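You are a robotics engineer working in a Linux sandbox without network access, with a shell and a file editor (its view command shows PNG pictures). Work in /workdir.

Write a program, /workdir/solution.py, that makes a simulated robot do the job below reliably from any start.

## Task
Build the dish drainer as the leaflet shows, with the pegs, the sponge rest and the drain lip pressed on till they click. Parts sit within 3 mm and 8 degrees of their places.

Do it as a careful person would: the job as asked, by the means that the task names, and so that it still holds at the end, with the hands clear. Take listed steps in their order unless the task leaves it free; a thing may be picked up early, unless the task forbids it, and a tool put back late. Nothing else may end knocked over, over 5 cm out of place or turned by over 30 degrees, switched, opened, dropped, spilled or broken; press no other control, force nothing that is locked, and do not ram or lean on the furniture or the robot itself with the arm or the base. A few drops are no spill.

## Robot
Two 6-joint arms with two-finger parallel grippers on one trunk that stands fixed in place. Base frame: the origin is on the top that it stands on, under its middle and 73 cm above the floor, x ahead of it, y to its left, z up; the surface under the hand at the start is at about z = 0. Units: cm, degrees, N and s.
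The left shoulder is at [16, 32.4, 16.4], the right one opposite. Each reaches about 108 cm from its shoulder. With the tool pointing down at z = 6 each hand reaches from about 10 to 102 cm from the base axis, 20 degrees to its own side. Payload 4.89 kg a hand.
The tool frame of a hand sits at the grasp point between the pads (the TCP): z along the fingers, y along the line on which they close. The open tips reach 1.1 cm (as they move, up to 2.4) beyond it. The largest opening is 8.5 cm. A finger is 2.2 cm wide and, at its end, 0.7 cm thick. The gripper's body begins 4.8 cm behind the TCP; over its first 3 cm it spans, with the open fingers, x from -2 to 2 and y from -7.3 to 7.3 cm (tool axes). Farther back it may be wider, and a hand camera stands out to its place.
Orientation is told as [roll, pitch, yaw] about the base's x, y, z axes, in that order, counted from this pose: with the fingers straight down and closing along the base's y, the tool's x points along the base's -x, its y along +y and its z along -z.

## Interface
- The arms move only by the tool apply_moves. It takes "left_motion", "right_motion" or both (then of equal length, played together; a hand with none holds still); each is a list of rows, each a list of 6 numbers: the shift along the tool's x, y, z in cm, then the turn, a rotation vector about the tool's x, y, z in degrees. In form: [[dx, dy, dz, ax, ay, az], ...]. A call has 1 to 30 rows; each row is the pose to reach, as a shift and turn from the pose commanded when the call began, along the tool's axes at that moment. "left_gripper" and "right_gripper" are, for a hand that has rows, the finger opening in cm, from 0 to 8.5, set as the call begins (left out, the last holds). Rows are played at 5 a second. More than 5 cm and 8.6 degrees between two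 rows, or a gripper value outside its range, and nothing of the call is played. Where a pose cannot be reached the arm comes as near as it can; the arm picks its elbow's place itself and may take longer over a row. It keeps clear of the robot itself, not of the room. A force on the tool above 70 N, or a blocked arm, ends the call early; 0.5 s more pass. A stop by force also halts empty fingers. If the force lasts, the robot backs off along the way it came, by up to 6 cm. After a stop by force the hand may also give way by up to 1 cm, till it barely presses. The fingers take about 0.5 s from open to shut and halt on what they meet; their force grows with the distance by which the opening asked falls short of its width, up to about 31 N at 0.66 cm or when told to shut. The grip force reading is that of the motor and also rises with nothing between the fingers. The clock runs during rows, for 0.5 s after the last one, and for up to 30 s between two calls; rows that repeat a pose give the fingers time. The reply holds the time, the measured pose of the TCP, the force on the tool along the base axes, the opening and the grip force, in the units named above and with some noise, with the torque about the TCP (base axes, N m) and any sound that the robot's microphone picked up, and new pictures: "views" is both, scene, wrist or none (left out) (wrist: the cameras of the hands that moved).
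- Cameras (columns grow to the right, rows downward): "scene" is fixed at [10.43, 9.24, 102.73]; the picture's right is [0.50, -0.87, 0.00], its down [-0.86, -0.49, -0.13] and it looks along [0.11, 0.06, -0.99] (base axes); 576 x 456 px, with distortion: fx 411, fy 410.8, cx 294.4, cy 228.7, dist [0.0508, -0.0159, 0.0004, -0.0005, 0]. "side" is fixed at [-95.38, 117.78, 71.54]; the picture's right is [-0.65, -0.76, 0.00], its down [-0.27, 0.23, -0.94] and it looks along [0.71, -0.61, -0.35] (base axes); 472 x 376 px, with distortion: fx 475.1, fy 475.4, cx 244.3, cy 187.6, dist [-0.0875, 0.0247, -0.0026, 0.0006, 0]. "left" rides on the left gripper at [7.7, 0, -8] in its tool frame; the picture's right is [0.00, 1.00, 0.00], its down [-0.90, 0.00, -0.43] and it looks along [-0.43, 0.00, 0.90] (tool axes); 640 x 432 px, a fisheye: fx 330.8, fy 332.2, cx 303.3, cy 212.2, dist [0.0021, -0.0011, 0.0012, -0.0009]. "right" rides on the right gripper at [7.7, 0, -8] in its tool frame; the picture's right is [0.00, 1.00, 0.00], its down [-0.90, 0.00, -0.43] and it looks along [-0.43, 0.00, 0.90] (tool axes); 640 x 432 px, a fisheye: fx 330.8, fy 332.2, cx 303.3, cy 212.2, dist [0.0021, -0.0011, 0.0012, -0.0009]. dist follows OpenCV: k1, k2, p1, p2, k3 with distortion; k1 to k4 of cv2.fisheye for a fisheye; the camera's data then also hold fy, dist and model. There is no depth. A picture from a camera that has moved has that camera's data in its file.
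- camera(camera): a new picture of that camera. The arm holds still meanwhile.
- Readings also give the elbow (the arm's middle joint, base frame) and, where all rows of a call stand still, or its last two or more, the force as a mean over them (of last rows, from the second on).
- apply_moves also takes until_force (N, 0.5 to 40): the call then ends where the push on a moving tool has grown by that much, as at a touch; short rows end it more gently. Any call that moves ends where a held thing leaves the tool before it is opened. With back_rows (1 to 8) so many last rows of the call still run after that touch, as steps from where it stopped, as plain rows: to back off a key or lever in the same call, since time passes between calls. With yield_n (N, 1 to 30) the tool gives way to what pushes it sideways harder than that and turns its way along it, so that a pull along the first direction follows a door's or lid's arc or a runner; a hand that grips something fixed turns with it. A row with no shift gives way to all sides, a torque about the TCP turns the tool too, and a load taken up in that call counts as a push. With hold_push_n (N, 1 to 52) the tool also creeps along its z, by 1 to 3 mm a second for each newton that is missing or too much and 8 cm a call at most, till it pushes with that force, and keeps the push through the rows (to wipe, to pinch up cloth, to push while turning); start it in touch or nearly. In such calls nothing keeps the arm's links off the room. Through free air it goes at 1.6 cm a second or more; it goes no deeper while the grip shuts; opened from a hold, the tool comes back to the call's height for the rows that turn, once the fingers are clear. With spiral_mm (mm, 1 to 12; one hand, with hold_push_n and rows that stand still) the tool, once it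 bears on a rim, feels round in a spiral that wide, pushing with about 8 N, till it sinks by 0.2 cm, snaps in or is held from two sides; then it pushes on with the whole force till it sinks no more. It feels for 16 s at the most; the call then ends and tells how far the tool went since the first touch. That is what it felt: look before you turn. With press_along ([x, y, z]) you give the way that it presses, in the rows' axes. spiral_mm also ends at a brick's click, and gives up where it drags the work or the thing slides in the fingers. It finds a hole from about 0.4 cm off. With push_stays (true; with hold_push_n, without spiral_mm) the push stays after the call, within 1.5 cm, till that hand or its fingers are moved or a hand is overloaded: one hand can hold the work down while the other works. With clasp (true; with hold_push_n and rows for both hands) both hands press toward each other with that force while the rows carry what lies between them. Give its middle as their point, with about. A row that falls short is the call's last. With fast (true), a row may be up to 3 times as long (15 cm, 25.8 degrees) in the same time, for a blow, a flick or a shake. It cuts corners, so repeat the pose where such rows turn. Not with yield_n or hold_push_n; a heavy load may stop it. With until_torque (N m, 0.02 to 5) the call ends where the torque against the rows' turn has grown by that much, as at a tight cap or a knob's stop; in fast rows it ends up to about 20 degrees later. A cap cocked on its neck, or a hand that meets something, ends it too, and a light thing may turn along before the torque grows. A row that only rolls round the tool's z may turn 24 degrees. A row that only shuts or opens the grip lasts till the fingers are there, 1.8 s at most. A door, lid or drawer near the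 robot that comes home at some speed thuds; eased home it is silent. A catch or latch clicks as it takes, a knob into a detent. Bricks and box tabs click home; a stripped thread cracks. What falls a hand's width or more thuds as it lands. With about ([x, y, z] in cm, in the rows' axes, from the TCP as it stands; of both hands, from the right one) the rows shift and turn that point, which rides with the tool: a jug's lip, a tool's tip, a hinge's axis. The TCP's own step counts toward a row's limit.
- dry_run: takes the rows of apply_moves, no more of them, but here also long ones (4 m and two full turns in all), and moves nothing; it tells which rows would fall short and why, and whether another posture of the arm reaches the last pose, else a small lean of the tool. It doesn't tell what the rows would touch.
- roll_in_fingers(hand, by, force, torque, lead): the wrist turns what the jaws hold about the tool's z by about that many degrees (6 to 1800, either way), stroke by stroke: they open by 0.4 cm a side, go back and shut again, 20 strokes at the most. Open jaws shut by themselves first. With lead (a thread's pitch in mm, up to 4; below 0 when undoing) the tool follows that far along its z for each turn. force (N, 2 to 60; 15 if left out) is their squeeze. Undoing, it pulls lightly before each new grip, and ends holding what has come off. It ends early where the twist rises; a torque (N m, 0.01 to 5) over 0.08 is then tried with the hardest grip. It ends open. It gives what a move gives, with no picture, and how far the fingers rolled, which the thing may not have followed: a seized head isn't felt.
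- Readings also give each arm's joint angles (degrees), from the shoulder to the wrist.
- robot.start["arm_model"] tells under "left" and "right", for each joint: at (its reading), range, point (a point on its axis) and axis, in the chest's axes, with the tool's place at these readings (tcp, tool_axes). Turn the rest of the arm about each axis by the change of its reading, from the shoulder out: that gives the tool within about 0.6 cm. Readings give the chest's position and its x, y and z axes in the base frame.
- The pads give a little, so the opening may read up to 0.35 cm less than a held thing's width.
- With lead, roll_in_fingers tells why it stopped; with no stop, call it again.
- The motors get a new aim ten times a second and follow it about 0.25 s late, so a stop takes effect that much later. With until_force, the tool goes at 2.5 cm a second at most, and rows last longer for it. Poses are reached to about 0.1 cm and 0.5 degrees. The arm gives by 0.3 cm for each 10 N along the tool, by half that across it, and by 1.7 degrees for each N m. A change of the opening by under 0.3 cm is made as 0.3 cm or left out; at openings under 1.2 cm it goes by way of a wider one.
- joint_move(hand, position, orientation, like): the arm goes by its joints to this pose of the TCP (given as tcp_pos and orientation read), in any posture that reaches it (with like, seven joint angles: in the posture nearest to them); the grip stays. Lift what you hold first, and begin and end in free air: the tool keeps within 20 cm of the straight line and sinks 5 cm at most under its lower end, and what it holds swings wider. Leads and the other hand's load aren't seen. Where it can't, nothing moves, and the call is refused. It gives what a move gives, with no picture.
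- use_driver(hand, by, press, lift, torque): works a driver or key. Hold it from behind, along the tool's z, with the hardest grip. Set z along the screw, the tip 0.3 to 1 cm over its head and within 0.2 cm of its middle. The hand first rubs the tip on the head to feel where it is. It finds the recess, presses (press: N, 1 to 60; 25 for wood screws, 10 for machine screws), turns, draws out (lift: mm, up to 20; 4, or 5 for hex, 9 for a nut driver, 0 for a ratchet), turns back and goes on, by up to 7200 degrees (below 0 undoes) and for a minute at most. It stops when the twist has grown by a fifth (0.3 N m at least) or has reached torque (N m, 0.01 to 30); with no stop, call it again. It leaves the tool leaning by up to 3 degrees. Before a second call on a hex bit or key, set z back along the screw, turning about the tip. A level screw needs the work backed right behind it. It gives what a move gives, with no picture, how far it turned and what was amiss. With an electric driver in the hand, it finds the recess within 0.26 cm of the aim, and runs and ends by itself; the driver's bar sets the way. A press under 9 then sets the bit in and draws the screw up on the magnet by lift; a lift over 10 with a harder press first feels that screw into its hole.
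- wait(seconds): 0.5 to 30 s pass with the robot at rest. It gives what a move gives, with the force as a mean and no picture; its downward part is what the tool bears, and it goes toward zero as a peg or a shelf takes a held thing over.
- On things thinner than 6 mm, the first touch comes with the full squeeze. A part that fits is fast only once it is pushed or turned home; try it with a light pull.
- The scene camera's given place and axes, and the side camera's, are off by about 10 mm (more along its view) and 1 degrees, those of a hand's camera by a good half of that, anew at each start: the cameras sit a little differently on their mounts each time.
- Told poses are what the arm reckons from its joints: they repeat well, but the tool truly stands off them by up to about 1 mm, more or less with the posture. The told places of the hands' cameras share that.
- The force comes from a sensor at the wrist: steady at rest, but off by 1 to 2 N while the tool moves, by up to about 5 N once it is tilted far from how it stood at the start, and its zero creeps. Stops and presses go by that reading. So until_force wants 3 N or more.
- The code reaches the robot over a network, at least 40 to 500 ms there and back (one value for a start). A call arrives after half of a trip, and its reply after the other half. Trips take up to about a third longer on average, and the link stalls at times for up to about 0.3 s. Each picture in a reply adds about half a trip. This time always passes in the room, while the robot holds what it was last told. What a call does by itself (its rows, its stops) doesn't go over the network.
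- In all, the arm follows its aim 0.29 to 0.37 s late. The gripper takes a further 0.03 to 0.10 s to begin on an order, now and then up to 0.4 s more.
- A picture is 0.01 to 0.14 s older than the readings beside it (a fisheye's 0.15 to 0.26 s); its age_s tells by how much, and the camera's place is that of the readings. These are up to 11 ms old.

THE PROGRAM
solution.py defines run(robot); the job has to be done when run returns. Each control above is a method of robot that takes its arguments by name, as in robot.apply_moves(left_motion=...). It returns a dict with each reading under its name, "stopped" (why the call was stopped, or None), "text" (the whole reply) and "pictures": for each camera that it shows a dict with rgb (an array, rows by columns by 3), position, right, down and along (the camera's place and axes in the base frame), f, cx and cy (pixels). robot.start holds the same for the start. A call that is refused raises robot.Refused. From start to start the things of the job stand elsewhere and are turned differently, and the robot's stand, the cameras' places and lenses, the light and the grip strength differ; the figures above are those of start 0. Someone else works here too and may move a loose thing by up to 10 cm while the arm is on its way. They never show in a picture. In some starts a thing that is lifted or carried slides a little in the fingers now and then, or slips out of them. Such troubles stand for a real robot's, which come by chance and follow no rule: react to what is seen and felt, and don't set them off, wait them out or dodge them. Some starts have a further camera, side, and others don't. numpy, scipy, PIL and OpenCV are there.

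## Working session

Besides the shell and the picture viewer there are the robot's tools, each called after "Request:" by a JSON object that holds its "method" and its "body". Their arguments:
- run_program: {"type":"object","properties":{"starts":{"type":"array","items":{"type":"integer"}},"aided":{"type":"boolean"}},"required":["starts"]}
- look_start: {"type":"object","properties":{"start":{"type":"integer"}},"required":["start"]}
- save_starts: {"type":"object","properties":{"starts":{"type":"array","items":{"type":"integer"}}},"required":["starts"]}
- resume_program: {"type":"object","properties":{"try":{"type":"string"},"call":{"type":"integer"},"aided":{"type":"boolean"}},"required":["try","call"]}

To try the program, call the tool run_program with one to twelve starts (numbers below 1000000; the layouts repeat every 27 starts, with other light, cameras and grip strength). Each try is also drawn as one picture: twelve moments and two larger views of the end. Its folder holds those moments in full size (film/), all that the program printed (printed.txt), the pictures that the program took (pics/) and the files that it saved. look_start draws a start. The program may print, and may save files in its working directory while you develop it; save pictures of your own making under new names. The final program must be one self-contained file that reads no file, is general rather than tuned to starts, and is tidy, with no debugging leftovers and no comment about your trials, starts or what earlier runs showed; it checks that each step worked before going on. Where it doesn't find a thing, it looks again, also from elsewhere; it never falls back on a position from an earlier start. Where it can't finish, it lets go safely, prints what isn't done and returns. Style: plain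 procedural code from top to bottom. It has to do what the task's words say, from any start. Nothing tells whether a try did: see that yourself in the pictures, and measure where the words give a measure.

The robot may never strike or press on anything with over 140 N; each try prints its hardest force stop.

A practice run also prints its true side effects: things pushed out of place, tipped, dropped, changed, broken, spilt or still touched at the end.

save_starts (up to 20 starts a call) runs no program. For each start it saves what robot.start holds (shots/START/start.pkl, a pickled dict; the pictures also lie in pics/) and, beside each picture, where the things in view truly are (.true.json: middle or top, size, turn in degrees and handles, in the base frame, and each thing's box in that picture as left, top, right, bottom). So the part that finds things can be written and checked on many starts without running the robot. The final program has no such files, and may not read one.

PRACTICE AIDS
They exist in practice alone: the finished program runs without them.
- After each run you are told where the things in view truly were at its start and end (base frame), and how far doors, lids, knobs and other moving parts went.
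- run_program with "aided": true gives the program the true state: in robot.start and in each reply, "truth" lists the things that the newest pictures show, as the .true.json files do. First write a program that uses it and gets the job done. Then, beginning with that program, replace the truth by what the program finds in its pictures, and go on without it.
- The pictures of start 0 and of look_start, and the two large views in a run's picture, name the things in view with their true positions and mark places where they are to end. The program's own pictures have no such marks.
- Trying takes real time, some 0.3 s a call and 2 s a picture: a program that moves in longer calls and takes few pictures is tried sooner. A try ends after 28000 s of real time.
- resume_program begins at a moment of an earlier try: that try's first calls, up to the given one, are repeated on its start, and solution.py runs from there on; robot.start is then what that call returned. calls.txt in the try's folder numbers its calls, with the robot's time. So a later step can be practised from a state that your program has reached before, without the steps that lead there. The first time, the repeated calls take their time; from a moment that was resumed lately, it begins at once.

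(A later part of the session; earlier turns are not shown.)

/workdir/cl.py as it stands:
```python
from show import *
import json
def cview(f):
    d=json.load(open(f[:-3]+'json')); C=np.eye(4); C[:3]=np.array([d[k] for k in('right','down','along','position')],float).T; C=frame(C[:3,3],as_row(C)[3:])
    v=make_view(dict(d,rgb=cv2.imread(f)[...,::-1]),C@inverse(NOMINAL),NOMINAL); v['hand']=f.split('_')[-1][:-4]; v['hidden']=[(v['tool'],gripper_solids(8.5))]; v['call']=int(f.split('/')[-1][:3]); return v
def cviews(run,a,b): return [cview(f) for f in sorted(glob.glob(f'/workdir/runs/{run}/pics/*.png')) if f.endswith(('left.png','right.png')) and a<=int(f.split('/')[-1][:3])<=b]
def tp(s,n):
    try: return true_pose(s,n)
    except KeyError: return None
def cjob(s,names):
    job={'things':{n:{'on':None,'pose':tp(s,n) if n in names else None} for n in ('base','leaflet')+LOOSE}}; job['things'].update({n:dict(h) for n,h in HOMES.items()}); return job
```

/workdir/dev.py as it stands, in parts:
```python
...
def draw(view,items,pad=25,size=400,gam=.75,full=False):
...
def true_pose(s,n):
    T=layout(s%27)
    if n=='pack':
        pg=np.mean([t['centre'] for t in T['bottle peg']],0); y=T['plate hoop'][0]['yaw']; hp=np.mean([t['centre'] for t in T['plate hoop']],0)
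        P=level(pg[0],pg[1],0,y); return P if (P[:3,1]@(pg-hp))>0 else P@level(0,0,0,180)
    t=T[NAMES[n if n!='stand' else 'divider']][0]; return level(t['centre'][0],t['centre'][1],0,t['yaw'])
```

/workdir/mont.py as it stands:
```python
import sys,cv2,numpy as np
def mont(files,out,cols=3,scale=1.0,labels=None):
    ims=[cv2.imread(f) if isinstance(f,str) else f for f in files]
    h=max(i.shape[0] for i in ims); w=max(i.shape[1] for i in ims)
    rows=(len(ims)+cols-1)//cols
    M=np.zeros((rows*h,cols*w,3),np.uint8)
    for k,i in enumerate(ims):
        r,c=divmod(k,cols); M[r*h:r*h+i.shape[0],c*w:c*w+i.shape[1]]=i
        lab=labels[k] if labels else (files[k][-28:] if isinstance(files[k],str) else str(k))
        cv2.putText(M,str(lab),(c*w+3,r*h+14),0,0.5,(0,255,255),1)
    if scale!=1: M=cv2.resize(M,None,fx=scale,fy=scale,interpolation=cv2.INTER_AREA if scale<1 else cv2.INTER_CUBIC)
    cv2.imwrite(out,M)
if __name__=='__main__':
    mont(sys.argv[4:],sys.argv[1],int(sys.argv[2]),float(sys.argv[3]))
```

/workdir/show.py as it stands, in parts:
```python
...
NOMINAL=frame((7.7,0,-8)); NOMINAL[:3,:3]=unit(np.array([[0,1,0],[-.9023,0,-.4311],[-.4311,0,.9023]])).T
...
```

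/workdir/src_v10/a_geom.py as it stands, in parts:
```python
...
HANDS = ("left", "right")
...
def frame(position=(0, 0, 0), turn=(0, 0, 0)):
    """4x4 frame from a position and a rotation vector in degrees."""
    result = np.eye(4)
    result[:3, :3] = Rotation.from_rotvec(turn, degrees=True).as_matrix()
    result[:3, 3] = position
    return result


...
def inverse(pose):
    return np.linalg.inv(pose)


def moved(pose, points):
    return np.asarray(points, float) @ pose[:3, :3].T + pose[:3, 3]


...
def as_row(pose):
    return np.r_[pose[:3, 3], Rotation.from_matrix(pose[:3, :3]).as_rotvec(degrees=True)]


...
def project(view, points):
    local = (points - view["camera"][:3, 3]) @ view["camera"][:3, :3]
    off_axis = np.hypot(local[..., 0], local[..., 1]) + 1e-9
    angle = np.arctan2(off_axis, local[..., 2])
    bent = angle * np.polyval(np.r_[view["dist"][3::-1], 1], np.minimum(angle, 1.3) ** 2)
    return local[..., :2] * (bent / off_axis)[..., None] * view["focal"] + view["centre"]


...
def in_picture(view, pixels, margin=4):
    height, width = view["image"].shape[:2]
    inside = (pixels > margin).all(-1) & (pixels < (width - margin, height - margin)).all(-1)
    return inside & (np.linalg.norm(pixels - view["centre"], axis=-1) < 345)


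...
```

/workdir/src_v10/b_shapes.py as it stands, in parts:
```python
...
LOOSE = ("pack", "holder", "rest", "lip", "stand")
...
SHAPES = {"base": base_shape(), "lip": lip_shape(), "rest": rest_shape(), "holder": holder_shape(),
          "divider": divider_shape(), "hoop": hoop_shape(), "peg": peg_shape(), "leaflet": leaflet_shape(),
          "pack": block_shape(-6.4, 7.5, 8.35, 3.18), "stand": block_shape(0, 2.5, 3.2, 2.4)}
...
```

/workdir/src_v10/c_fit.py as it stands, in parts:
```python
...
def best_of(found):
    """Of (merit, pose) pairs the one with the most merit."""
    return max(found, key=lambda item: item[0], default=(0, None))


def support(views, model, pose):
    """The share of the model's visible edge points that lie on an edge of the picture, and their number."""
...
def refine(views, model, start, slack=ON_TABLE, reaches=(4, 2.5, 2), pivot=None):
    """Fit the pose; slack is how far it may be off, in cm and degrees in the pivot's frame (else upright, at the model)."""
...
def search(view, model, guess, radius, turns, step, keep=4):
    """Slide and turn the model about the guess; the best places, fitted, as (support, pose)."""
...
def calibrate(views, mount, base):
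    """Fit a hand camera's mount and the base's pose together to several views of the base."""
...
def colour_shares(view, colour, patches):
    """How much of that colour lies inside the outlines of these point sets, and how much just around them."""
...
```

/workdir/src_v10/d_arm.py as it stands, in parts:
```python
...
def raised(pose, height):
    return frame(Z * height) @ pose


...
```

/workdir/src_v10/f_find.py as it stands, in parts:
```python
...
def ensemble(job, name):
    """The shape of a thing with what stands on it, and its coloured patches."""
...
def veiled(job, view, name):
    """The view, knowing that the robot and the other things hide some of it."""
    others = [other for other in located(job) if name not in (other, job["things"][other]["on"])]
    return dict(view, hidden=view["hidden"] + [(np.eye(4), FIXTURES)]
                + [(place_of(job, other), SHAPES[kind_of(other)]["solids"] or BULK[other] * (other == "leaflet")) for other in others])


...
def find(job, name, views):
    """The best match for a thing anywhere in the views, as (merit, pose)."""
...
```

View /workdir/v/m100.png

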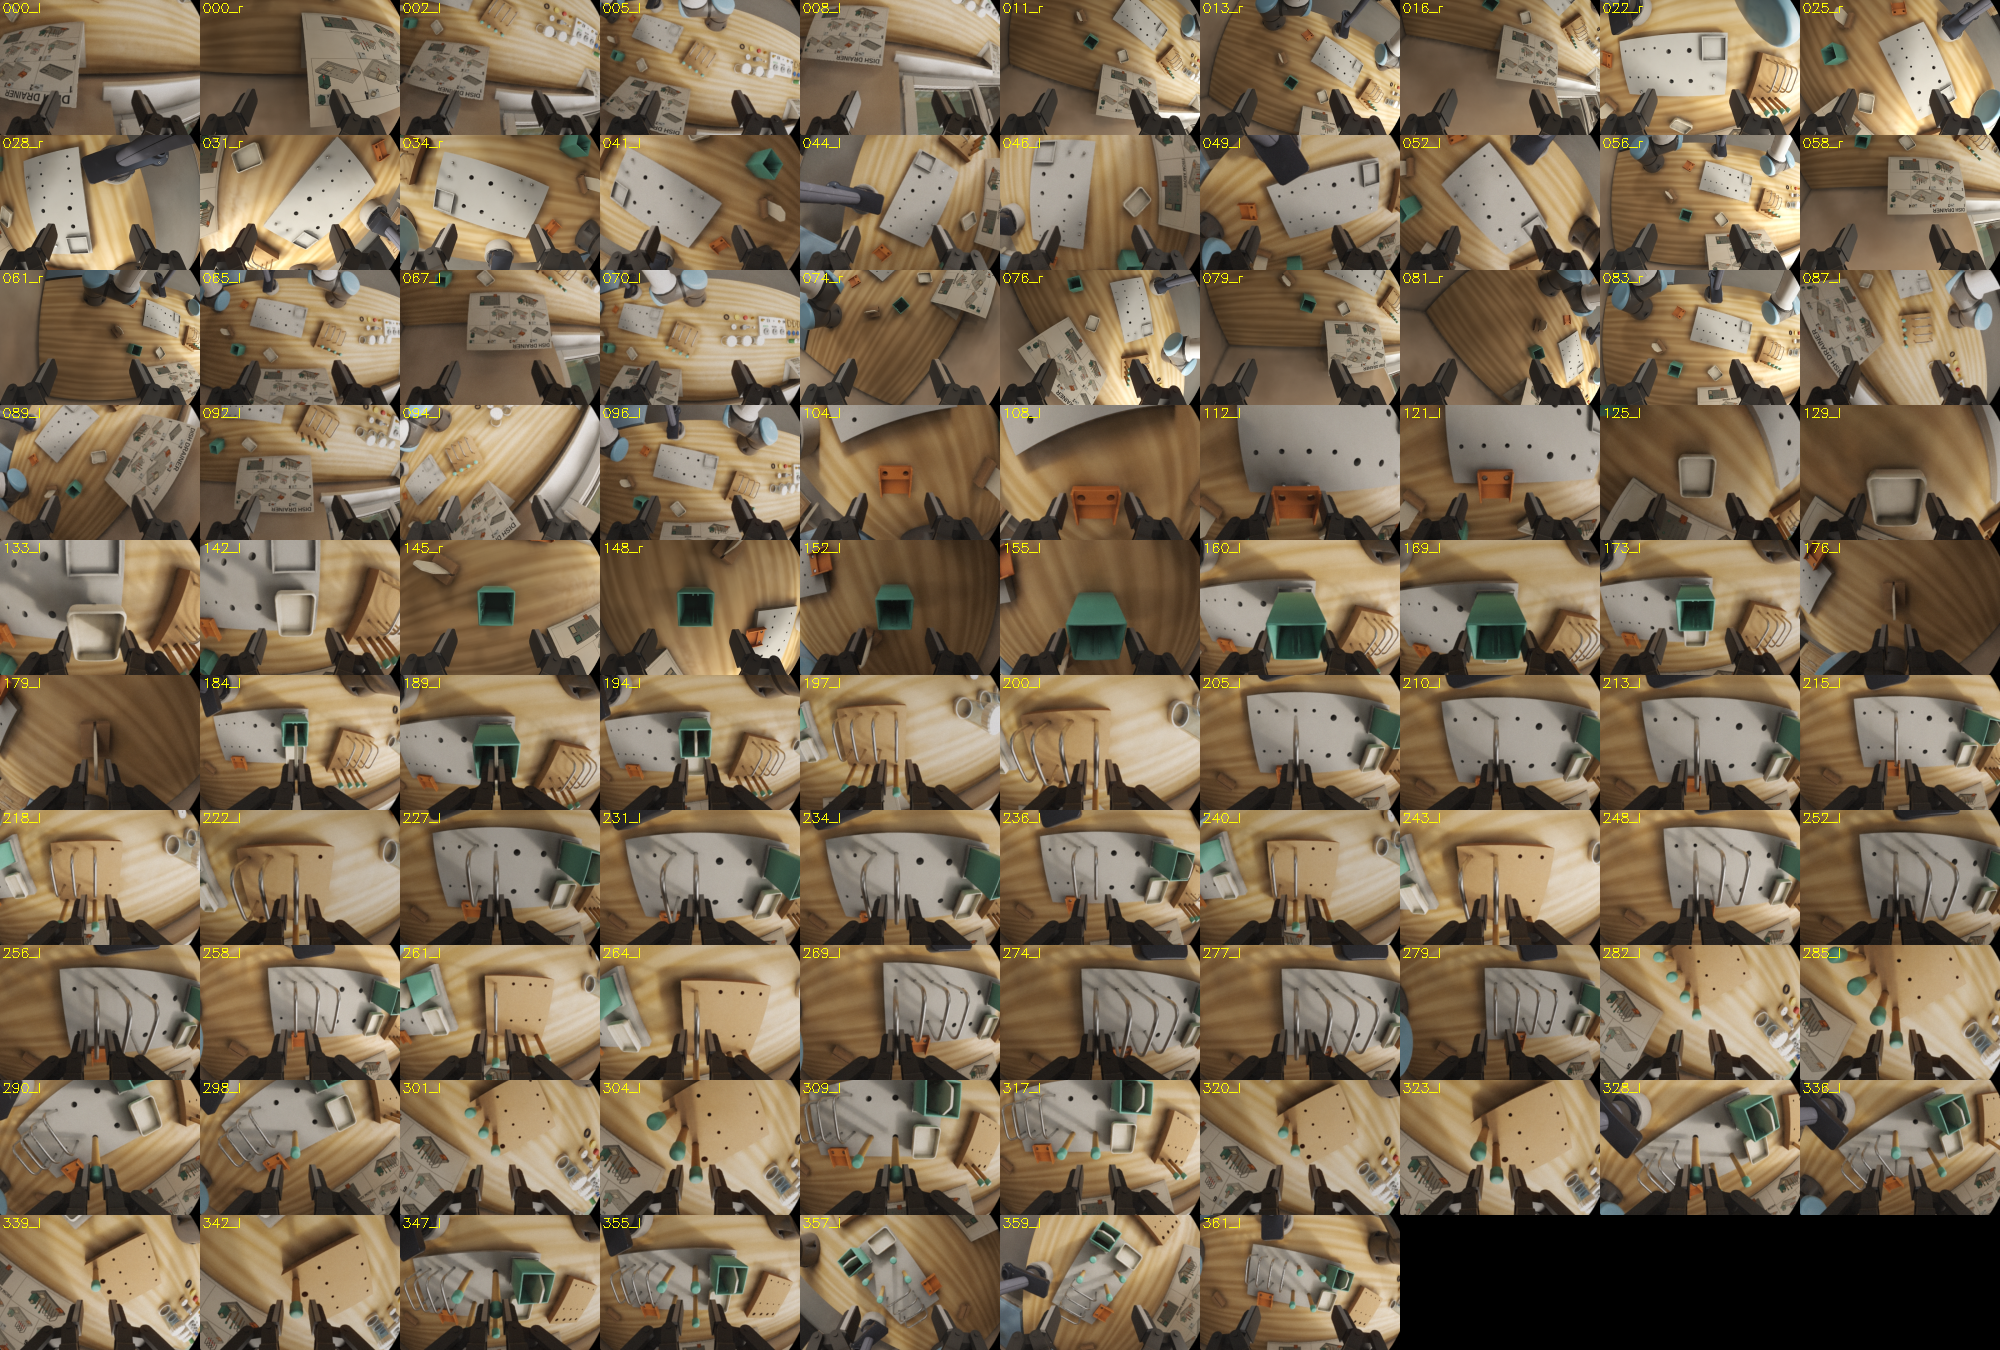

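```bash
cd /workdir && cat src/f_find.py && sed -n 140,262p src/e_robot.py && cat show.py | head -60
```

```text
# ---------------------------------------------------------------- finding things

# Colour, its height and size; then how far to slide from there, in what steps, how far to turn, in what steps.
SIGNS = {"base": ("pale", 2, 16, 8, 0.5, 360, 3),
         "pack": ("teal", 11.4, 1.8, 6, 0.4, 360, 5), "stand": ("pale", 7, 4, 2.5, 0.3, 180, 8),
         "holder": ("teal", 5.5, 6, 3, 0.3, 90, 6), "lip": ("orange", 0.8, 5, 1.5, 0.25, 360, 8),
         "rest": ("pale", 2.2, 5.5, 2, 0.25, 180, 6)}
FIXTURES = [box(*FEET[hand][:2], 6.5, 6.5, 0, 22) for hand in HANDS] + [box(-2, 0, 6, 4.5, 0, 12)]
# Two rounds of high places for the right hand to look from (mirrored for the left): x, y, z, yaw, pitch.
LOOKOUTS = ([(37, -15, 50, 0, 28), (36, -5, 48, 0, -25), (37, -42, 50, 0, 28)],
            [(42, -30, 44, -60, 15), (40, 0, 44, 60, 10), (30, -25, 44, 0, -15), (50, -40, 44, 50, 20), (28, -10, 44, 0, 28)])


def ensemble(job, name):
    """The shape of a thing with what stands on it, and its coloured patches."""
    members = [(kind_of(name), np.zeros(3))] + [(kind_of(n), job["things"][n]["pose"][:3, 3]) for n in riders(job, name)]
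    model = joined([(SHAPES[kind], offset) for kind, offset in members])
    carrier, above = {"pack": ("peg", 10.1), "stand": ("divider", 2)}.get(name, (kind_of(name), -1))
    points = SHAPES[carrier]["edges"][:, :3]
    patches = [points[points[:, 2] > above] + offset for kind, offset in members if kind == carrier]
    return (dict(model, edges=SHAPES["base"]["edges"]) if name == "base" else model), patches


def veiled(job, view, name):
    """The view, knowing that the robot and the other things hide some of it."""
    others = [other for other in located(job) if name not in (other, job["things"][other]["on"])]
    return dict(view, hidden=view["hidden"] + [(np.eye(4), FIXTURES)]
                + [(place_of(job, other), SHAPES[kind_of(other)]["solids"] or BULK[other] * (other == "leaflet")) for other in others])


def echoes(name, pose):
    """The pose, and those with which it is easily confused: the pack looks much the same one place along its row."""
    return [pose @ level(x, 0, 0) for x in ((0, -3.6, 3.6) if name == "pack" else (0,))]


def find(job, name, views):
    """The best match for a thing anywhere in the views, as (merit, pose)."""
    colour, height, size, radius, step, symmetry, turn = SIGNS[name]
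    (model, patches), others = ensemble(job, name), obstacles(job, [name, *riders(job, name), *LOOSE[1:], "divider"])

    def judged(view, pose):
        inside, around = colour_shares(view, colour, [moved(pose, patch) for patch in patches])
        free = name == "pack" or box_gaps(moved(pose, [[Z]]), 0, others)[0] > 0.5
        whole = in_picture(view, project(view, moved(pose, model["edges"][:, :3]))).mean()
        return support([view], model, pose)[0] * (inside - around) * np.sqrt(whole) * (1 if free else 0.5), pose

    found = []
    for view in views:
        merit, best = best_of(judged(view, pose) for seed in seeds(view, colour, height, size)[:3 if size > 10 else 8]
                              for _, pose in search(view, model, level(*seed[:2], 0), radius, np.arange(0, symmetry, turn), step, keep=2))
        if merit > 0.1:
            found += [judged(view, refine([view], model, pose)) for pose in echoes(name, best)]
    return best_of(found)


def find_leaflet(views):
    """The leaflet stands at the back and faces the robot."""
    found = [match for view in views for y in (-36, -12, 12, 36)
             for match in search(view, SHAPES["leaflet"], level(58, y, 0, -90), 12, np.arange(-30, 31, 2), 0.5, keep=2)]
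    return best_of(found)


def recognise(job, names, views, merits):
    """Note where the views show these things more clearly than so far."""
    for name in [name for name in names if merits.get(name, 0) < 0.5]:
        seen = [veiled(job, dict(view, camera=view["tool"] @ job["mounts"][view["hand"]]), name) for view in views]
        merit, pose = find_leaflet(seen) if name == "leaflet" else find(job, name, seen)
        if merit > merits.get(name, 0.3) and all(merit > merits[other] or np.linalg.norm((place_of(job, other) - pose)[:3, 3]) > 4
                                                 for other in merits):
            merits[name], job["things"][name]["pose"] = merit, pose


def first_looks(job):
    """Views of the table that need no swing of the shoulders, as these could brush things near the arms' feet."""
    views = []
    for hand in HANDS:
        heading = heading_of(job, hand)
        for pitch in (0, 28, -25):
            lack, way = route(hand, tool_pose(job, hand), stance(hand, heading, 35, 50, pitch), 8.5, [], tool_pose(job, other_hand(hand)))
            if lack <= 0 and not play(job, hand, way, 8.5):
                views.append(look(job, hand))
    return views


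def survey(job, names, views):
    """Look over the table till these things are found, beginning with the given views; returns those that were not."""
    merits = {}
    for spots, hand in [((), None)] + [(spots, hand) for spots in LOOKOUTS for hand in HANDS[::-1]]:
        for x, y, z, yaw, pitch in spots:
            views += look_from(job, hand, [level(x, INWARD[hand] * y, z, INWARD[hand] * yaw) @ frame(turn=Y * pitch) @ DOWN])
        recognise(job, names, views, merits)
        if len(merits) == len(names) and min(merits.values()) > (0.38 if hand == "left" else 0.45):
            break
        views = []
    return [name for name in names if name not in merits]


def find_again(job, name, near):
    """Look for a thing that stands on the table, first near that point; tells whether it was found."""
    return not survey(job, [name], look_around(job, near * (1, 1, 0) + 3 * Z, 36, [0], job["busy"]))


def calibrate_camera(job, hand):
    """Look at the base from several sides to learn how the hand's camera really sits; tells whether that worked."""
    base, model, views = place_of(job, "base"), SHAPES["base"], []
    middle = moved(base, (-2, 0, 2))
    for roll, pitch, distance, aside in ((-90, 10, 28, 9), (-25, 25, 35, -9), (-25, 15, 28, 11), (40, 0, 27, -9), (110, 10, 29, 0)):
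        ends = [aimed(job, hand, middle, distance + more, roll + turn, pitch + lean) @ frame(Y * aside)
                for more in (0, 5, 12) for lean in (0, -15, 15, -30) for turn in (0, 20, -20)]
        for view in look_from(job, hand, ends):
            view = veiled(job, view, "base")
            fits = [refine([view], model, pose, np.full(6, 1.5), (5, 4, 2.5, 2)) for height in np.arange(-2, 2.1, 0.8)
                    for _, pose in search(view, model, raised(base, height), 3.5, np.arange(-3, 4), 0.25, keep=1)]
            fit, view["base"] = best_of((support([view], model, pose)[0], pose) for pose in fits)
            views += [view] * int(fit > 0.55)
    if len(views) < 3:
        return False
    mount, base = calibrate(views, job["mounts"][hand], base)
    if min(support([view], model, base)[0] for view in views) < 0.45:
        return False
    job["mounts"][hand], job["things"]["base"]["pose"] = mount, base
    return True


def locate(job, name, view, reach=1.5):
    """Fit a thing near where it was last seen; tells whether it is there. The farther off, the clearer it has to be."""
    view, (model, _), guess = veiled(job, view, name), ensemble(job, name), place_of(job, name)
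    found = search(view, model, guess, reach, np.arange(-8, 9, 2), 0.15, keep=3)
    for start in [guess] + echoes(name, best_of(found + [(0, guess)])[1])[1:]:
        pose = refine([view], model, start, reaches=(6, 4, 2.5, 2))
        found.append((support([view], model, pose)[0], pose))
    merit, pose = best_of((fit - min(0.33 + 0.15 * distance_between(guess, pose), 0.48), pose) for fit, pose in found)
    if merit > 0:
        job["things"][name]["pose"] = pose
    return merit > 0


def ribbing(view, pose):
    """How clearly ribs show in the middle of the holder's inner walls at +y and -y."""
    x, z = np.meshgrid(np.arange(-2, 2.01, 0.05), np.arange(6.4, 7.6, 0.05))
    eye, total = moved(inverse(pose), view["camera"][:3, 3]), 0
    for side in (1, -1):
        wall = moved(pose, np.dstack([x, np.full_like(x, side * 2.38), z]))
        if side * eye[1] < 1.5 and unhidden(view, wall).all():
            profile = np.log(sample(view["image"], project(view, wall)).mean((0, 2)) + 10)[None]
            ripple = np.abs(cv2.GaussianBlur(profile, (0, 0), 1) - cv2.GaussianBlur(profile, (0, 0), 4))[0]
            total += ripple[np.abs(x[0]) < 0.75].mean() - ripple[(np.abs(x[0]) > 0.9) & (np.abs(x[0]) < 1.8)].mean()
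    return total


def in_reach(job, hand, ways):
    """Whether the robot's own dry run passes these ways, one after the other."""
    poses = [pose for way in ways for pose in way[::-1][::len(way) // 12 + 1][::-1]]
    try:
        return "short" not in job["robot"].dry_run(**{hand + "_motion": rows_for(job, hand, poses)})["text"]
    except job["robot"].Refused:
        return False


def way_to(job, hand, end, other_tool, gap=0):
    """A way to the pose that is clear of the things, the room and the robot, or None."""
    things = obstacles(job)
    if holding(job, other_hand(hand)):
        things.append((other_tool @ job["held"]["pose"], BULK[kind_of(job["held"]["name"])]))
    lack, way = route(hand, tool_pose(job, hand), end, max(gap, gap_of(job, hand)), things, other_tool, load_of(job, hand))
    return way if lack < 0.15 else None


def travel(job, hand, end, gap=None):
    way = way_to(job, hand, end, tool_pose(job, other_hand(hand)), gap or 0)
    if not way:
        raise Trouble(f"no clear way for the {hand} hand")
    follow(job, hand, way, gap)


def heading_of(job, hand):
    """How many degrees to the left the arm's first joint is turned."""
    return INWARD[hand] * job["last"][hand + "_joint angles"][0]


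def stance(hand, heading, reach, height, pitch=0):
    """A tool pose in the plane of the arm at that heading."""
    return level(*FEET[hand], heading) @ level(reach, 13.4 * INWARD[hand], height) @ frame(turn=Y * pitch) @ DOWN


def free_headings(job, hand, margin):
    """How far the arm can swing to either side before its bulky shoulder comes that near to a thing."""
    swings = heading_of(job, hand) + np.outer((-1, 1), np.arange(200))
    angles = np.radians(swings.reshape(-1, 1) + 90 * INWARD[hand])
    shoulders = FEET[hand] + np.dstack([13.2 * np.cos(angles), 13.2 * np.sin(angles), 16.4 + 0 * angles])
    room = box_gaps(shoulders, 8.6, obstacles(job)).reshape(2, -1)
    free = np.cumprod(room >= np.minimum(margin, np.maximum.accumulate(room, 1)), 1).sum(1)
    return swings[0, free[0] - 1], swings[1, free[1] - 1]


def parking_poses(job, hand):
    """Poses with the arm drawn in and up that it can swing to."""
    headings = np.clip(INWARD[hand] * np.array([-20, 0, 25, 55, -45, 90, -90]), *free_headings(job, hand, job["margin"]))
    poses = [stance(hand, heading, 20, 56) for heading in dict.fromkeys(headings)]
    room = clearance(hand, poses, 8.5, obstacles(job), stance(other_hand(hand), 0, 20, 56))
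    return [pose for pose, free in zip(poses, room) if free > 0]


def park(job, hand):
    for pose in parking_poses(job, hand):
        if stands_at(job, hand, pose):
            return
        way = way_to(job, hand, pose, tool_pose(job, other_hand(hand)))
        if way:
            return follow(job, hand, way)


def stands_at(job, hand, pose):
    return np.linalg.norm(tool_pose(job, hand)[:3, 3] - pose[:3, 3]) < 2


def step_aside(job, hand, parked):
    """Bring the idle arm to this parking pose; tells whether there was a way."""
    if not stands_at(job, hand, parked):
        other = other_hand(hand)
        way = way_to(job, hand, parked, tool_pose(job, other))
        if not way:
            park(job, other)
            way = way_to(job, hand, parked, tool_pose(job, other))
        if way:
            follow(job, hand, way)
    return stands_at(job, hand, parked)


def look(job, hand):
    play(job, hand, [tool_pose(job, hand)], views="wrist")
    view = make_view(job["last"]["pictures"][hand], tool_pose(job, hand), job["mounts"][hand])
    view["hand"], view["hidden"] = hand, [(tool_pose(job, each), gripper_solids(gap_of(job, each))) for each in HANDS]
    if job["held"]:
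        view["hidden"].append((held_place(job), SHAPES[kind_of(job["held"]["name"])]["solids"]))
    return view


def look_from(job, hand, ends):
    """A list with the view from the first of these poses that can be reached; empty if there is none."""
    other, gap = other_hand(hand), None if holding(job, hand) else 8.5
    for parked in sorted(parking_poses(job, other), key=lambda pose: not stands_at(job, other, pose)):
        room = clearance(hand, ends, 8.5, obstacles(job), parked, load_of(job, hand))
        for end in [end for end, free in zip(ends, room) if free > 1.5][:3]:
            if way_to(job, hand, end, parked, gap or 0) and step_aside(job, other, parked):
                way = way_to(job, hand, end, tool_pose(job, other), gap or 0)
                if way and not play(job, hand, way, gap):
                    return [look(job, hand)]
    return []


def aimed(job, hand, point, distance, roll, pitch):
    """The tool pose from which the camera looks at the point; roll counts from the direction out from the arm's foot."""
    offset = point - FEET[hand]
    pose = frame(turn=Z * (np.degrees(np.arctan2(offset[1], offset[0])) + roll)) @ frame(turn=Y * pitch) @ DOWN
    return frame(point - moved(pose @ job["mounts"][hand], Z * distance)) @ pose


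def nearer_hand(job, point):
    return min(job["hands"], key=lambda hand: abs(np.linalg.norm(point - FEET[hand]) - 45))


def look_around(job, point, distance, rolls, hand=None):
    """Views of a spot from several sides, with the given hand's camera or else the handier one."""
    first = hand if hand in job["hands"] else nearer_hand(job, point)
    views = []
    for hand in sorted(job["hands"], key=lambda each: each != first):
        for roll in rolls[len(views):]:
            views += look_from(job, hand, [aimed(job, hand, point, distance * more, roll + turn, pitch)
                                           for more in (1, 1.2, 1.5) for pitch in (10, -5, 25, -20) for turn in (0, 25, -25, 180)])
    return views
import sys
from dev import *
def load(run):
    d=sorted(glob.glob(f'/workdir/runs/{run}*/log.pkl'),key=len)[0]; D=pickle.load(open(d,'rb'))
    if isinstance(D,list): return D
    fs=[f for f in sorted(glob.glob(d[:-7]+'pics/*.png'),key=lambda f:int(f.split('/')[-1].split('_')[0])) if not os.path.exists(f.rsplit('_',1)[0]+'_scene.png') and f.endswith(('left.png','right.png'))]
    for l,f in zip(D['log'],fs[-len(D['log']):]): l['file']=f
    return D['log']
def tool_of(last,h):
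    T=frame(last[h+'_tcp_pos']); T[:3,:3]=Rotation.from_euler('xyz',last[h+'_orientation'],degrees=True).as_matrix(); return T@DOWN
NOMINAL=frame((7.7,0,-8)); NOMINAL[:3,:3]=unit(np.array([[0,1,0],[-.9023,0,-.4311],[-.4311,0,.9023]])).T
def mk(l,mount=None):
    pic=l['pic'] if 'rgb' in l['pic'] else dict(l['pic'],rgb=cv2.imread(l['file'])[...,::-1])
    v=make_view(pic,tool_of(l['last'],l['cam']),l.get('mount',NOMINAL) if mount is None else mount); v['hand']=l['cam']
    v['hidden']=[(v['tool'],gripper_solids(np.clip(l['last'][l['cam']+'_finger_gap'],0,8.5)))]; return v
def items(l,v):
    job=l['state']; out=[]
    for n,p in l.get('located',{}).items(): out.append((ensemble(job,n)[0],p))
    if l.get('held') is not None: out.append((SHAPES[kind_of(l['name'])],v['tool']@l['held']))
    elif 'held0' in l: out.append((SHAPES[kind_of(l['name'])],v['tool']@l['held0']))
    return out
if __name__=='__main__':
    L=load(sys.argv[1])
    if len(sys.argv)==2:
        print('; '.join(f"{l['call']} {l['tag']}" for l in L)); sys.exit()
    calls=eval(sys.argv[2]); cols=int(sys.argv[3]); mode=sys.argv[4] if len(sys.argv)>4 else 'full'
    S=[l for l in L if l['call'] in calls]; ims=[]
    for l in S:
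        v=mk(l); size=1200//cols
        if mode=='full': ims.append(draw(v,items(l,v),size=size,full=True))
        elif mode=='fit': ims.append(draw(v,items(l,v)[-1:],size=size,pad=35))
        else:
            x0,y0,x1,y1=eval(mode); ims.append(cv2.resize((255*(cv2.imread(l['file'])[y0:y1,x0:x1]/255.)**.7).astype(np.uint8),None,fx=size/(x1-x0),fy=size/(x1-x0),interpolation=cv2.INTER_CUBIC))
    mont(ims,'v/a.png',cols,1,[f"{l['call']} {l['tag']}" for l in S])
```

```bash
cd /workdir && nproc && cat dev.py | head -40 && cat > t52.py <<'E'
import sys
from cl import *
run=sys.argv[1]
V=cviews(run,1,130)
print([(v['call'],v['hand'][0]) for v in V])
E
python t52.py 034_start100; python t52.py 034_start108
```

```text
2
import os
os.environ['OMP_NUM_THREADS']='1'; os.environ['OPENBLAS_NUM_THREADS']='1'
import pickle,glob,time,sys
for f in sorted(glob.glob('/workdir/src/*.py')): exec(compile(open(f).read(),f,'exec'))
from mont import mont
from lay import layout
np.set_printoptions(precision=3,suppress=True,linewidth=170)
def draw(view,items,pad=25,size=400,gam=.75,full=False):
    P=[outline(view,m,p)[1] for m,p in items]; px=np.concatenate(P) if P else np.zeros((0,2))
    if full or not len(px): lo=np.zeros(2,int); hi=np.array([640,432])
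    else: lo=np.maximum(px.min(0)-pad,0).astype(int); hi=np.minimum(px.max(0)+pad,(640,432)).astype(int)
    im=view['image'][lo[1]:hi[1],lo[0]:hi[0],::-1]
    scale=size/max(im.shape[:2])
    im=cv2.resize((255*(im/255.)**gam).astype(np.uint8),None,fx=scale,fy=scale,interpolation=cv2.INTER_CUBIC)
    for k,px in enumerate(P):
        for q in (px-lo+.5)*scale-.5: cv2.circle(im,(int(q[0]*16),int(q[1]*16)),11,[(255,0,255),(0,255,0),(255,255,0),(0,0,255)][k%4],-1,cv2.LINE_AA,4)
    return im
NAMES={'base':'drainer base','lip':'drain lip','rest':'sponge rest','holder':'cutlery holder','stand':'slotted block','divider':'cutlery divider','pack':'packing block','leaflet':'drainer leaflet','hoop':'plate hoop','peg':'bottle peg'}
def true_pose(s,n):
    T=layout(s%27)
    if n=='pack':
        pg=np.mean([t['centre'] for t in T['bottle peg']],0); y=T['plate hoop'][0]['yaw']; hp=np.mean([t['centre'] for t in T['plate hoop']],0)
        P=level(pg[0],pg[1],0,y); return P if (P[:3,1]@(pg-hp))>0 else P@level(0,0,0,180)
    t=T[NAMES[n if n!='stand' else 'divider']][0]; return level(t['centre'][0],t['centre'][1],0,t['yaw'])
[(2, 'l'), (5, 'l'), (8, 'l'), (11, 'r'), (13, 'r'), (16, 'r'), (22, 'r'), (25, 'r'), (28, 'r'), (31, 'r'), (34, 'r'), (41, 'l'), (44, 'l'), (46, 'l'), (49, 'l'), (52, 'l'), (56, 'r'), (58, 'r'), (61, 'r'), (65, 'l'), (67, 'l'), (70, 'l'), (74, 'r'), (76, 'r'), (79, 'r'), (81, 'r'), (83, 'r'), (87, 'l'), (89, 'l'), (92, 'l'), (94, 'l'), (96, 'l'), (104, 'l'), (108, 'l'), (112, 'l'), (121, 'l'), (125, 'l'), (129, 'l')]
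[(2, 'l'), (5, 'l'), (8, 'l'), (11, 'r'), (13, 'r'), (16, 'r'), (21, 'r'), (24, 'r'), (28, 'r'), (31, 'r'), (34, 'r'), (40, 'l'), (43, 'l'), (45, 'l'), (48, 'l'), (51, 'l'), (55, 'r'), (57, 'r'), (60, 'r'), (64, 'l'), (66, 'l'), (69, 'l'), (74, 'r'), (77, 'r'), (82, 'r'), (91, 'r'), (99, 'l'), (102, 'l'), (107, 'l'), (113, 'l'), (117, 'l'), (119, 'l'), (122, 'l'), (128, 'l')]
```

```bash
cd /workdir && cat > t52.py <<'E'
import sys
from cl import *
run=sys.argv[1]; s=int(run.split('start')[1]); last=int(sys.argv[2])
V=cviews(run,1,last)
job=cjob(s,['base','leaflet']); job['mounts']={h:NOMINAL for h in HANDS}
base=true_pose(s,'base'); model=SHAPES['base']
for hand,grp in (('right',V[6:11]),('left',V[11:16])):
    views=[]
    for view in grp:
        view=veiled(job,view,'base')
        fits = [refine([view], model, pose, np.full(6, 1.5), (5, 4, 2.5, 2)) for height in np.arange(-2, 2.1, 0.8) for _, pose in search(view, model, raised(base, height), 3.5, np.arange(-3, 4), 0.25, keep=1)]
        fit, view["base"] = best_of((support([view], model, pose)[0], pose) for pose in fits)
        views += [view] * int(fit > 0.55)
    job['mounts'][hand],b=calibrate(views,NOMINAL,base); print(hand,len(views),as_row(inverse(NOMINAL)@job['mounts'][hand]))
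job=dict(cjob(s,['base','leaflet']+list(LOOSE)),mounts=job['mounts'])
W=V[:6]+V[16:]
for name in LOOSE:
    out=[]
    for v in W:
        m,p=find(job,name,[veiled(job,dict(v,camera=v['tool']@job['mounts'][v['hand']]),name)])
        ok=p is not None and np.linalg.norm((p-true_pose(s,name))[:3,3])<1.5
        out.append(f"{v['call']}:{max(m,0):.2f}{'' if ok else 'x'}")
    print(name,' '.join(out),flush=True)
E
(time python t52.py 034_start100 96 > o1.txt 2>&1 & python t52.py 034_start108 91 > o2.txt 2>&1; wait); cat o1.txt o2.txt
```

```text
right 5 [ 0.242 -0.251  0.438 -0.372 -0.172 -0.232]
left 5 [-0.1   -0.421  0.346 -0.124 -0.008  0.367]
pack 2:0.24 5:0.20 8:0.00x 11:0.24 13:0.32 16:0.17 56:0.28 58:0.17 61:0.24 65:0.27 67:0.19 70:0.21 74:0.00x 76:0.30 79:0.18 81:0.00x 83:0.28 87:0.33 89:0.00x 92:0.28 94:0.29 96:0.00x
holder 2:0.70 5:0.72 8:0.00x 11:0.50 13:0.44 16:0.39 56:0.45 58:0.52 61:0.46 65:0.67 67:0.64 70:0.74 74:0.42 76:0.62 79:0.57 81:0.39 83:0.59 87:0.00x 89:0.63 92:0.72 94:0.00x 96:0.52
rest 2:0.70 5:0.72 8:0.12x 11:0.47 13:0.44 16:0.38 56:0.48 58:0.56 61:0.54 65:0.60 67:0.45 70:0.76 74:0.45 76:0.48 79:0.38 81:0.12x 83:0.46 87:0.65 89:0.41 92:0.66 94:0.11x 96:0.54
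lip 2:0.00x 5:0.42 8:0.00x 11:0.00x 13:0.64 16:0.00x 56:0.66 58:0.00x 61:0.00x 65:0.46 67:0.00x 70:0.47 74:0.63 76:0.00x 79:0.13x 81:0.66 83:0.59 87:0.00x 89:0.52 92:0.00x 94:0.43 96:0.52
stand 2:0.11x 5:0.60 8:0.00x 11:0.30x 13:0.13x 16:0.27x 56:0.15x 58:0.30x 61:0.22x 65:0.47 67:0.12x 70:0.32 74:0.13x 76:0.18x 79:0.55 81:0.15x 83:0.63 87:0.12x 89:0.23x 92:0.21x 94:0.10x 96:0.57
right 5 [ 0.25  -0.511  1.067 -0.153 -0.059 -0.56 ]
left 5 [ 0.089 -0.36   0.719 -0.226 -0.003 -0.338]
pack 2:0.00x 5:0.50 8:0.00x 11:0.00x 13:0.00x 16:0.20 55:0.43 57:0.00x 60:0.00x 64:0.46 66:0.23 69:0.40 74:0.00x 77:0.00x 82:0.00x 91:0.00x
holder 2:0.00x 5:0.00x 8:0.00x 11:0.42 13:0.46 16:0.00x 55:0.52 57:0.00x 60:0.30 64:0.71 66:0.00x 69:0.68 74:0.00x 77:0.00x 82:0.00x 91:0.00x
rest 2:0.12x 5:0.15x 8:0.10x 11:0.47 13:0.55 16:0.56 55:0.41 57:0.12x 60:0.56 64:0.53 66:0.00x 69:0.79 74:0.20 77:0.00x 82:0.00x 91:0.00x
lip 2:0.00x 5:0.00x 8:0.00x 11:0.58 13:0.58 16:0.56 55:0.63 57:0.55 60:0.63 64:0.57 66:0.42 69:0.65 74:0.79 77:0.64 82:0.00x 91:0.17x
stand 2:0.00x 5:0.10x 8:0.12x 11:0.33x 13:0.31x 16:0.18x 55:0.12x 57:0.00x 60:0.20x 64:0.67 66:0.00x 69:0.65 74:0.00x 77:0.00x 82:0.19x 91:0.00x
real	3m5.025s
user	3m4.440s
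sys	0m0.318s
```

```bash
cd /workdir && cat src/c_fit.py && cat > t53.py <<'E'
from cl import *
run='034_start100'; s=100
V=cviews(run,1,96); V=V[:6]+V[16:]
M={'right':NOMINAL@frame([0.242,-0.251,0.438],[-0.372,-0.172,-0.232]),'left':NOMINAL@frame([-0.1,-0.421,0.346],[-0.124,-0.008,0.367])}
job=cjob(s,['base','leaflet']+list(LOOSE)); model,patches=ensemble(job,'pack'); ims=[];lab=[]
for v in V:
    v=veiled(job,dict(v,camera=v['tool']@M[v['hand']]),'pack')
    if not in_picture(v,project(v,moved(true_pose(s,'pack'),model['edges'][:,:3]))).mean()>.8: continue
    p=refine([v],model,true_pose(s,'pack')); cs=colour_shares(v,'teal',[moved(p,q) for q in patches])
    print(v['call'],'sup %.2f'%support([v],model,p)[0],'col',np.round(cs,2))
    if v['call'] in (5,13,65,70,87,92): ims.append(draw(v,[(model,p)],gam=1)); lab.append(str(v['call']))
mont(ims,'v/a.png',3,1,lab)
E
python t53.py
```

```text
# ---------------------------------------------------------------- fitting shapes to pictures

ON_TABLE = (1, 1, 0, 0, 0, 10)


def best_of(found):
    """Of (merit, pose) pairs the one with the most merit."""
    return max(found, key=lambda item: item[0], default=(0, None))


def support(views, model, pose):
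    """The share of the model's visible edge points that lie on an edge of the picture, and their number."""
    hits = []
    for view in views:
        matches = match_edges(view, model, pose, 2.5)
        hits.append((np.abs(misfit(view, matches, pose)) < 0.9) * np.minimum(1, 2 * matches[3]))
    hits = np.concatenate(hits)
    return hits.sum() / (len(hits) + 10), len(hits)


def refine(views, model, start, slack=ON_TABLE, reaches=(4, 2.5, 2), pivot=None):
    """Fit the pose; slack is how far it may be off, in cm and degrees in the pivot's frame (else upright, at the model)."""
    pivot = frame(start[:3, 3]) if pivot is None else pivot
    within = inverse(pivot) @ start

    def posed(x):
        return pivot @ frame(x[:3] * slack[:3], x[3:] * slack[3:]) @ within

    def residuals(x):
        pose = posed(x)
        errors = np.concatenate([misfit(v, m, pose) * m[3] for v, m in zip(views, matches)]) * 4 / reach
        return np.r_[np.sign(errors) * np.sqrt(np.log1p(errors ** 2) * 20 / (len(errors) + 10)), x]

    x = np.zeros(6)
    for reach in reaches:
        matches = [match_edges(view, model, posed(x), reach) for view in views]
        x = least_squares(residuals, x, max_nfev=20).x
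    return posed(x)


def edge_field(view, blur):
    """Direction and clearness of the edges at each pixel, as the cosine and sine of twice their angle."""
    image, cache = view["image"], view["cache"]
    if 0 not in cache:
        light = cv2.GaussianBlur(image.mean(2), (0, 0), 2)[..., None] + 25
        gx, gy = (cv2.Sobel(image, -1, *axis, scale=0.125) / light for axis in ((1, 0), (0, 1)))
        xx, yy, xy = (gx * gx).sum(2), (gy * gy).sum(2), (gx * gy).sum(2)
        cache[0] = np.dstack([xx - yy, 2 * xy]) / (xx + yy + 0.045 ** 2)[..., None]
    if blur not in cache:
        cache[blur] = cv2.GaussianBlur(cache[0], (0, 0), blur)
    return cache[blur]


def doubled(normals):
    """Unit normals in the form that edge_field uses."""
    x, y = np.moveaxis(normals, -1, 0)
    return np.stack([x * x - y * y, 2 * x * y], -1)


def blur_for(view, point, size):
    """About how many pixels something of this size covers there."""
    return np.clip(round(size * view["focal"][0] / np.linalg.norm(view["camera"][:3, 3] - point)), 1, 8)


def search(view, model, guess, radius, turns, step, keep=4):
    """Slide and turn the model about the guess; the best places, fitted, as (support, pose)."""
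    span = np.arange(-radius, radius + step / 2, step)
    shifts = np.stack(np.meshgrid(span, span), -1).reshape(-1, 2).astype(np.float32)
    blur = min(blur_for(view, guess[:3, 3], step / 2), 4)
    field, found = edge_field(view, blur), []
    for turn in turns:
        pose = frame(guess[:3, 3], Z * turn) @ frame(-guess[:3, 3]) @ guess
        points, pixels, normals, _ = outline(view, model, pose)
        if len(points) < 20:
            continue
        every = slice(None, None, 1 + len(points) // 220)
        points, pixels = moved(pose, points[every]), pixels[every]
        rates = np.array([project(view, points + axis) - project(view, points - axis) for axis in (X, Y)], np.float32) / 2
        values = sample(field, pixels.astype(np.float32) + np.tensordot(shifts, rates, 1))
        scores = values.reshape(len(shifts), -1) @ doubled(normals[every]).ravel() / (len(points) + 30)
        found.append((scores.max(), frame((*shifts[scores.argmax()], 0)) @ pose))
    chosen, apart = [], np.repeat([2.5 * step, 20 * step], 3)
    for _, pose in sorted(found, key=lambda item: -item[0]):
        if len(chosen) < keep and all(np.abs(as_row(inverse(other) @ pose) / apart).max() > 1 for other in chosen):
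            chosen.append(pose)
    fitted = [refine([view], model, pose, reaches=(2 + 1.5 * blur, 3, 2)) for pose in chosen]
    return sorted(((support([view], model, pose)[0], pose) for pose in fitted), key=lambda item: -item[0])


def likeness(view, model, near, poses, fineness):
    """How well each of many poses, all close to the near one, lies along the picture's edges, to within so many cm."""
    points, _, _, index = outline(view, model, near)
    if len(points) < 5:
        return np.zeros(len(poses))
    every = slice(None, None, 1 + len(points) // 70)
    pixels, ahead = (project(view, carried_along(poses, points[every] + step * model["edges"][index[every], 3:6])) for step in (0, 0.05))
    values = sample(edge_field(view, blur_for(view, moved(near, model["middle"]), fineness)), pixels)
    return -(values * doubled(unit(ahead - pixels))).sum((1, 2)) / (pixels.shape[1] + 10)


def settle(views, model, pose, slack=(0.4, 0.4, 0.4, 6, 6, 6), pivot=None, burden=lambda poses: 0):
    """Shake a pose by its slack about the pivot (else its middle), less and less, and keep what fits best for its burden."""
    def centre():
        return pose @ frame(model["middle"]) if pivot is None else pivot

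    for share in (1, 0.7, 0.5, 0.35, 0.2, 0.12):
        shakes, rows = np.tile(np.eye(4), (800, 1, 1)), RANDOM.normal(0, share, (799, 6)) * slack
        shakes[1:, :3, :3], shakes[1:, :3, 3] = Rotation.from_rotvec(rows[:, 3:], degrees=True).as_matrix(), rows[:, :3]
        poses = centre() @ shakes @ inverse(centre()) @ pose
        fits = np.mean([likeness(view, model, pose, poses, 0.7 * slack[0] * share) for view in views], 0)
        pose = poses[(fits - burden(poses)).argmax()]
    return refine(views, model, pose, np.multiply(slack, 0.6), (3, 2.5, 2), centre())


def calibrate(views, mount, base):
    """Fit a hand camera's mount and the base's pose together to several views of the base."""
    def residuals(x):
        for view in views:
            view["camera"] = view["tool"] @ mount @ frame(x[:3], x[3:6])
        pose = base @ level(x[6], x[7], 0, x[8])
        return np.concatenate([misfit(v, m, pose) * m[3] for v, m in zip(views, matches)] + [0.3 * x[:6]])

    x = np.zeros(9)
    poses = [view["base"] for view in views]
    for reach in (3, 3, 2, 2):
        matches = [match_edges(view, SHAPES["base"], pose, reach) for view, pose in zip(views, poses)]
        x = least_squares(residuals, x, loss="soft_l1" if reach > 2 else "cauchy", f_scale=0.5).x
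        residuals(x)
        poses = [base @ level(x[6], x[7], 0, x[8])] * len(views)
    return mount @ frame(x[:3], x[3:6]), poses[0]


# ---------------------------------------------------------------- colours

def tints(view):
    """Red and blue against green at each pixel, on a log scale, counted from those of the table top around it."""
    if "tints" not in view["cache"]:
        logs = np.log(cv2.GaussianBlur(view["image"], (0, 0), 0.8) + 6)
        tint = logs[..., [0, 2]] - logs[..., [1]]
        wood = (tint[..., 0] > 0.03) & (tint[..., 1] < -0.15) & (logs[..., 1] > 3.5)
        tint -= np.median(tint[wood], axis=0) if wood.sum() > 500 else (0.2, -0.33)
        wood &= (tint[..., 0] < 0.14) & (tint[..., 1] - tint[..., 0] < 0.12)
        nearby = cv2.GaussianBlur(np.dstack([tint * wood[..., None], wood]), (0, 0), 20)
        view["cache"]["tints"] = tint - nearby[..., :2] / (nearby[..., 2:] + 0.03)
    return view["cache"]["tints"]


def coloured(view, colour):
    red, blue = np.moveaxis(tints(view), -1, 0)
    lit = view["image"].max(2) > 40
    return lit & {"orange": (red > 0.16) & (blue < 0.1),
                  "teal": (red < -0.33) & (red + blue < 0.02) & (red + 0.6 * blue < -0.2),
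                  "pale": (red > -0.36) & (red < 0) & (blue - red > 0.16)}[colour]


def colour_shares(view, colour, patches):
    """How much of that colour lies inside the outlines of these point sets, and how much just around them."""
    inside = np.zeros(view["image"].shape[:2], np.uint8)
    for points in patches:
        pixels = project(view, points)
        if in_picture(view, pixels).mean() > 0.2:
            cv2.fillConvexPoly(inside, cv2.convexHull(pixels.round().astype(np.int32)), 1)
    width = 2 * int(2 + np.sqrt(inside.sum() / len(patches)) / 8) + 1
    around = (cv2.dilate(inside, np.ones((width, width))) > inside)
    mask, lit = coloured(view, colour), view["image"].max(2) > 40
    return mask[inside > 0].sum() / (lit[inside > 0].sum() + 20), mask[around].sum() / (lit[around].sum() + 1)


def seeds(view, colour, height, size):
    """Places at this height where a patch of about this size has that colour, clearest first."""
    step = min(size / 4, 1.0)
    grid = np.stack(np.meshgrid(np.arange(-8, 72, step), np.arange(-90, 90, step), [height], indexing="ij"), -1)[:, :, 0]
    mask = sample(coloured(view, colour).astype(np.float32), project(view, grid)) * unhidden(view, grid)
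    share = cv2.GaussianBlur(mask, (0, 0), size / step / 3) - cv2.GaussianBlur(mask, (0, 0), size / step * 0.8)
    found = []
    while share.max() > 0.1 and len(found) < 30:
        found.append(grid[np.unravel_index(share.argmax(), share.shape)])
        share[np.linalg.norm(grid - found[-1], axis=-1) < size] = 0
    return found
2 sup 0.55 col [0.44 0.  ]
5 sup 0.49 col [0.4 0. ]
11 sup 0.86 col [0.28 0.  ]
13 sup 0.88 col [0.37 0.  ]
16 sup 0.85 col [0.2 0. ]
56 sup 0.88 col [0.32 0.  ]
61 sup 0.85 col [0.3 0. ]
65 sup 0.77 col [0.35 0.  ]
70 sup 0.54 col [0.39 0.  ]
76 sup 0.82 col [0.37 0.  ]
81 sup 0.00 col [0. 0.]
83 sup 0.81 col [0.35 0.  ]
87 sup 0.72 col [0.45 0.  ]
92 sup 0.80 col [0.34 0.  ]
94 sup 0.60 col [0.48 0.  ]
96 sup 0.81 col [0.07 0.  ]
```

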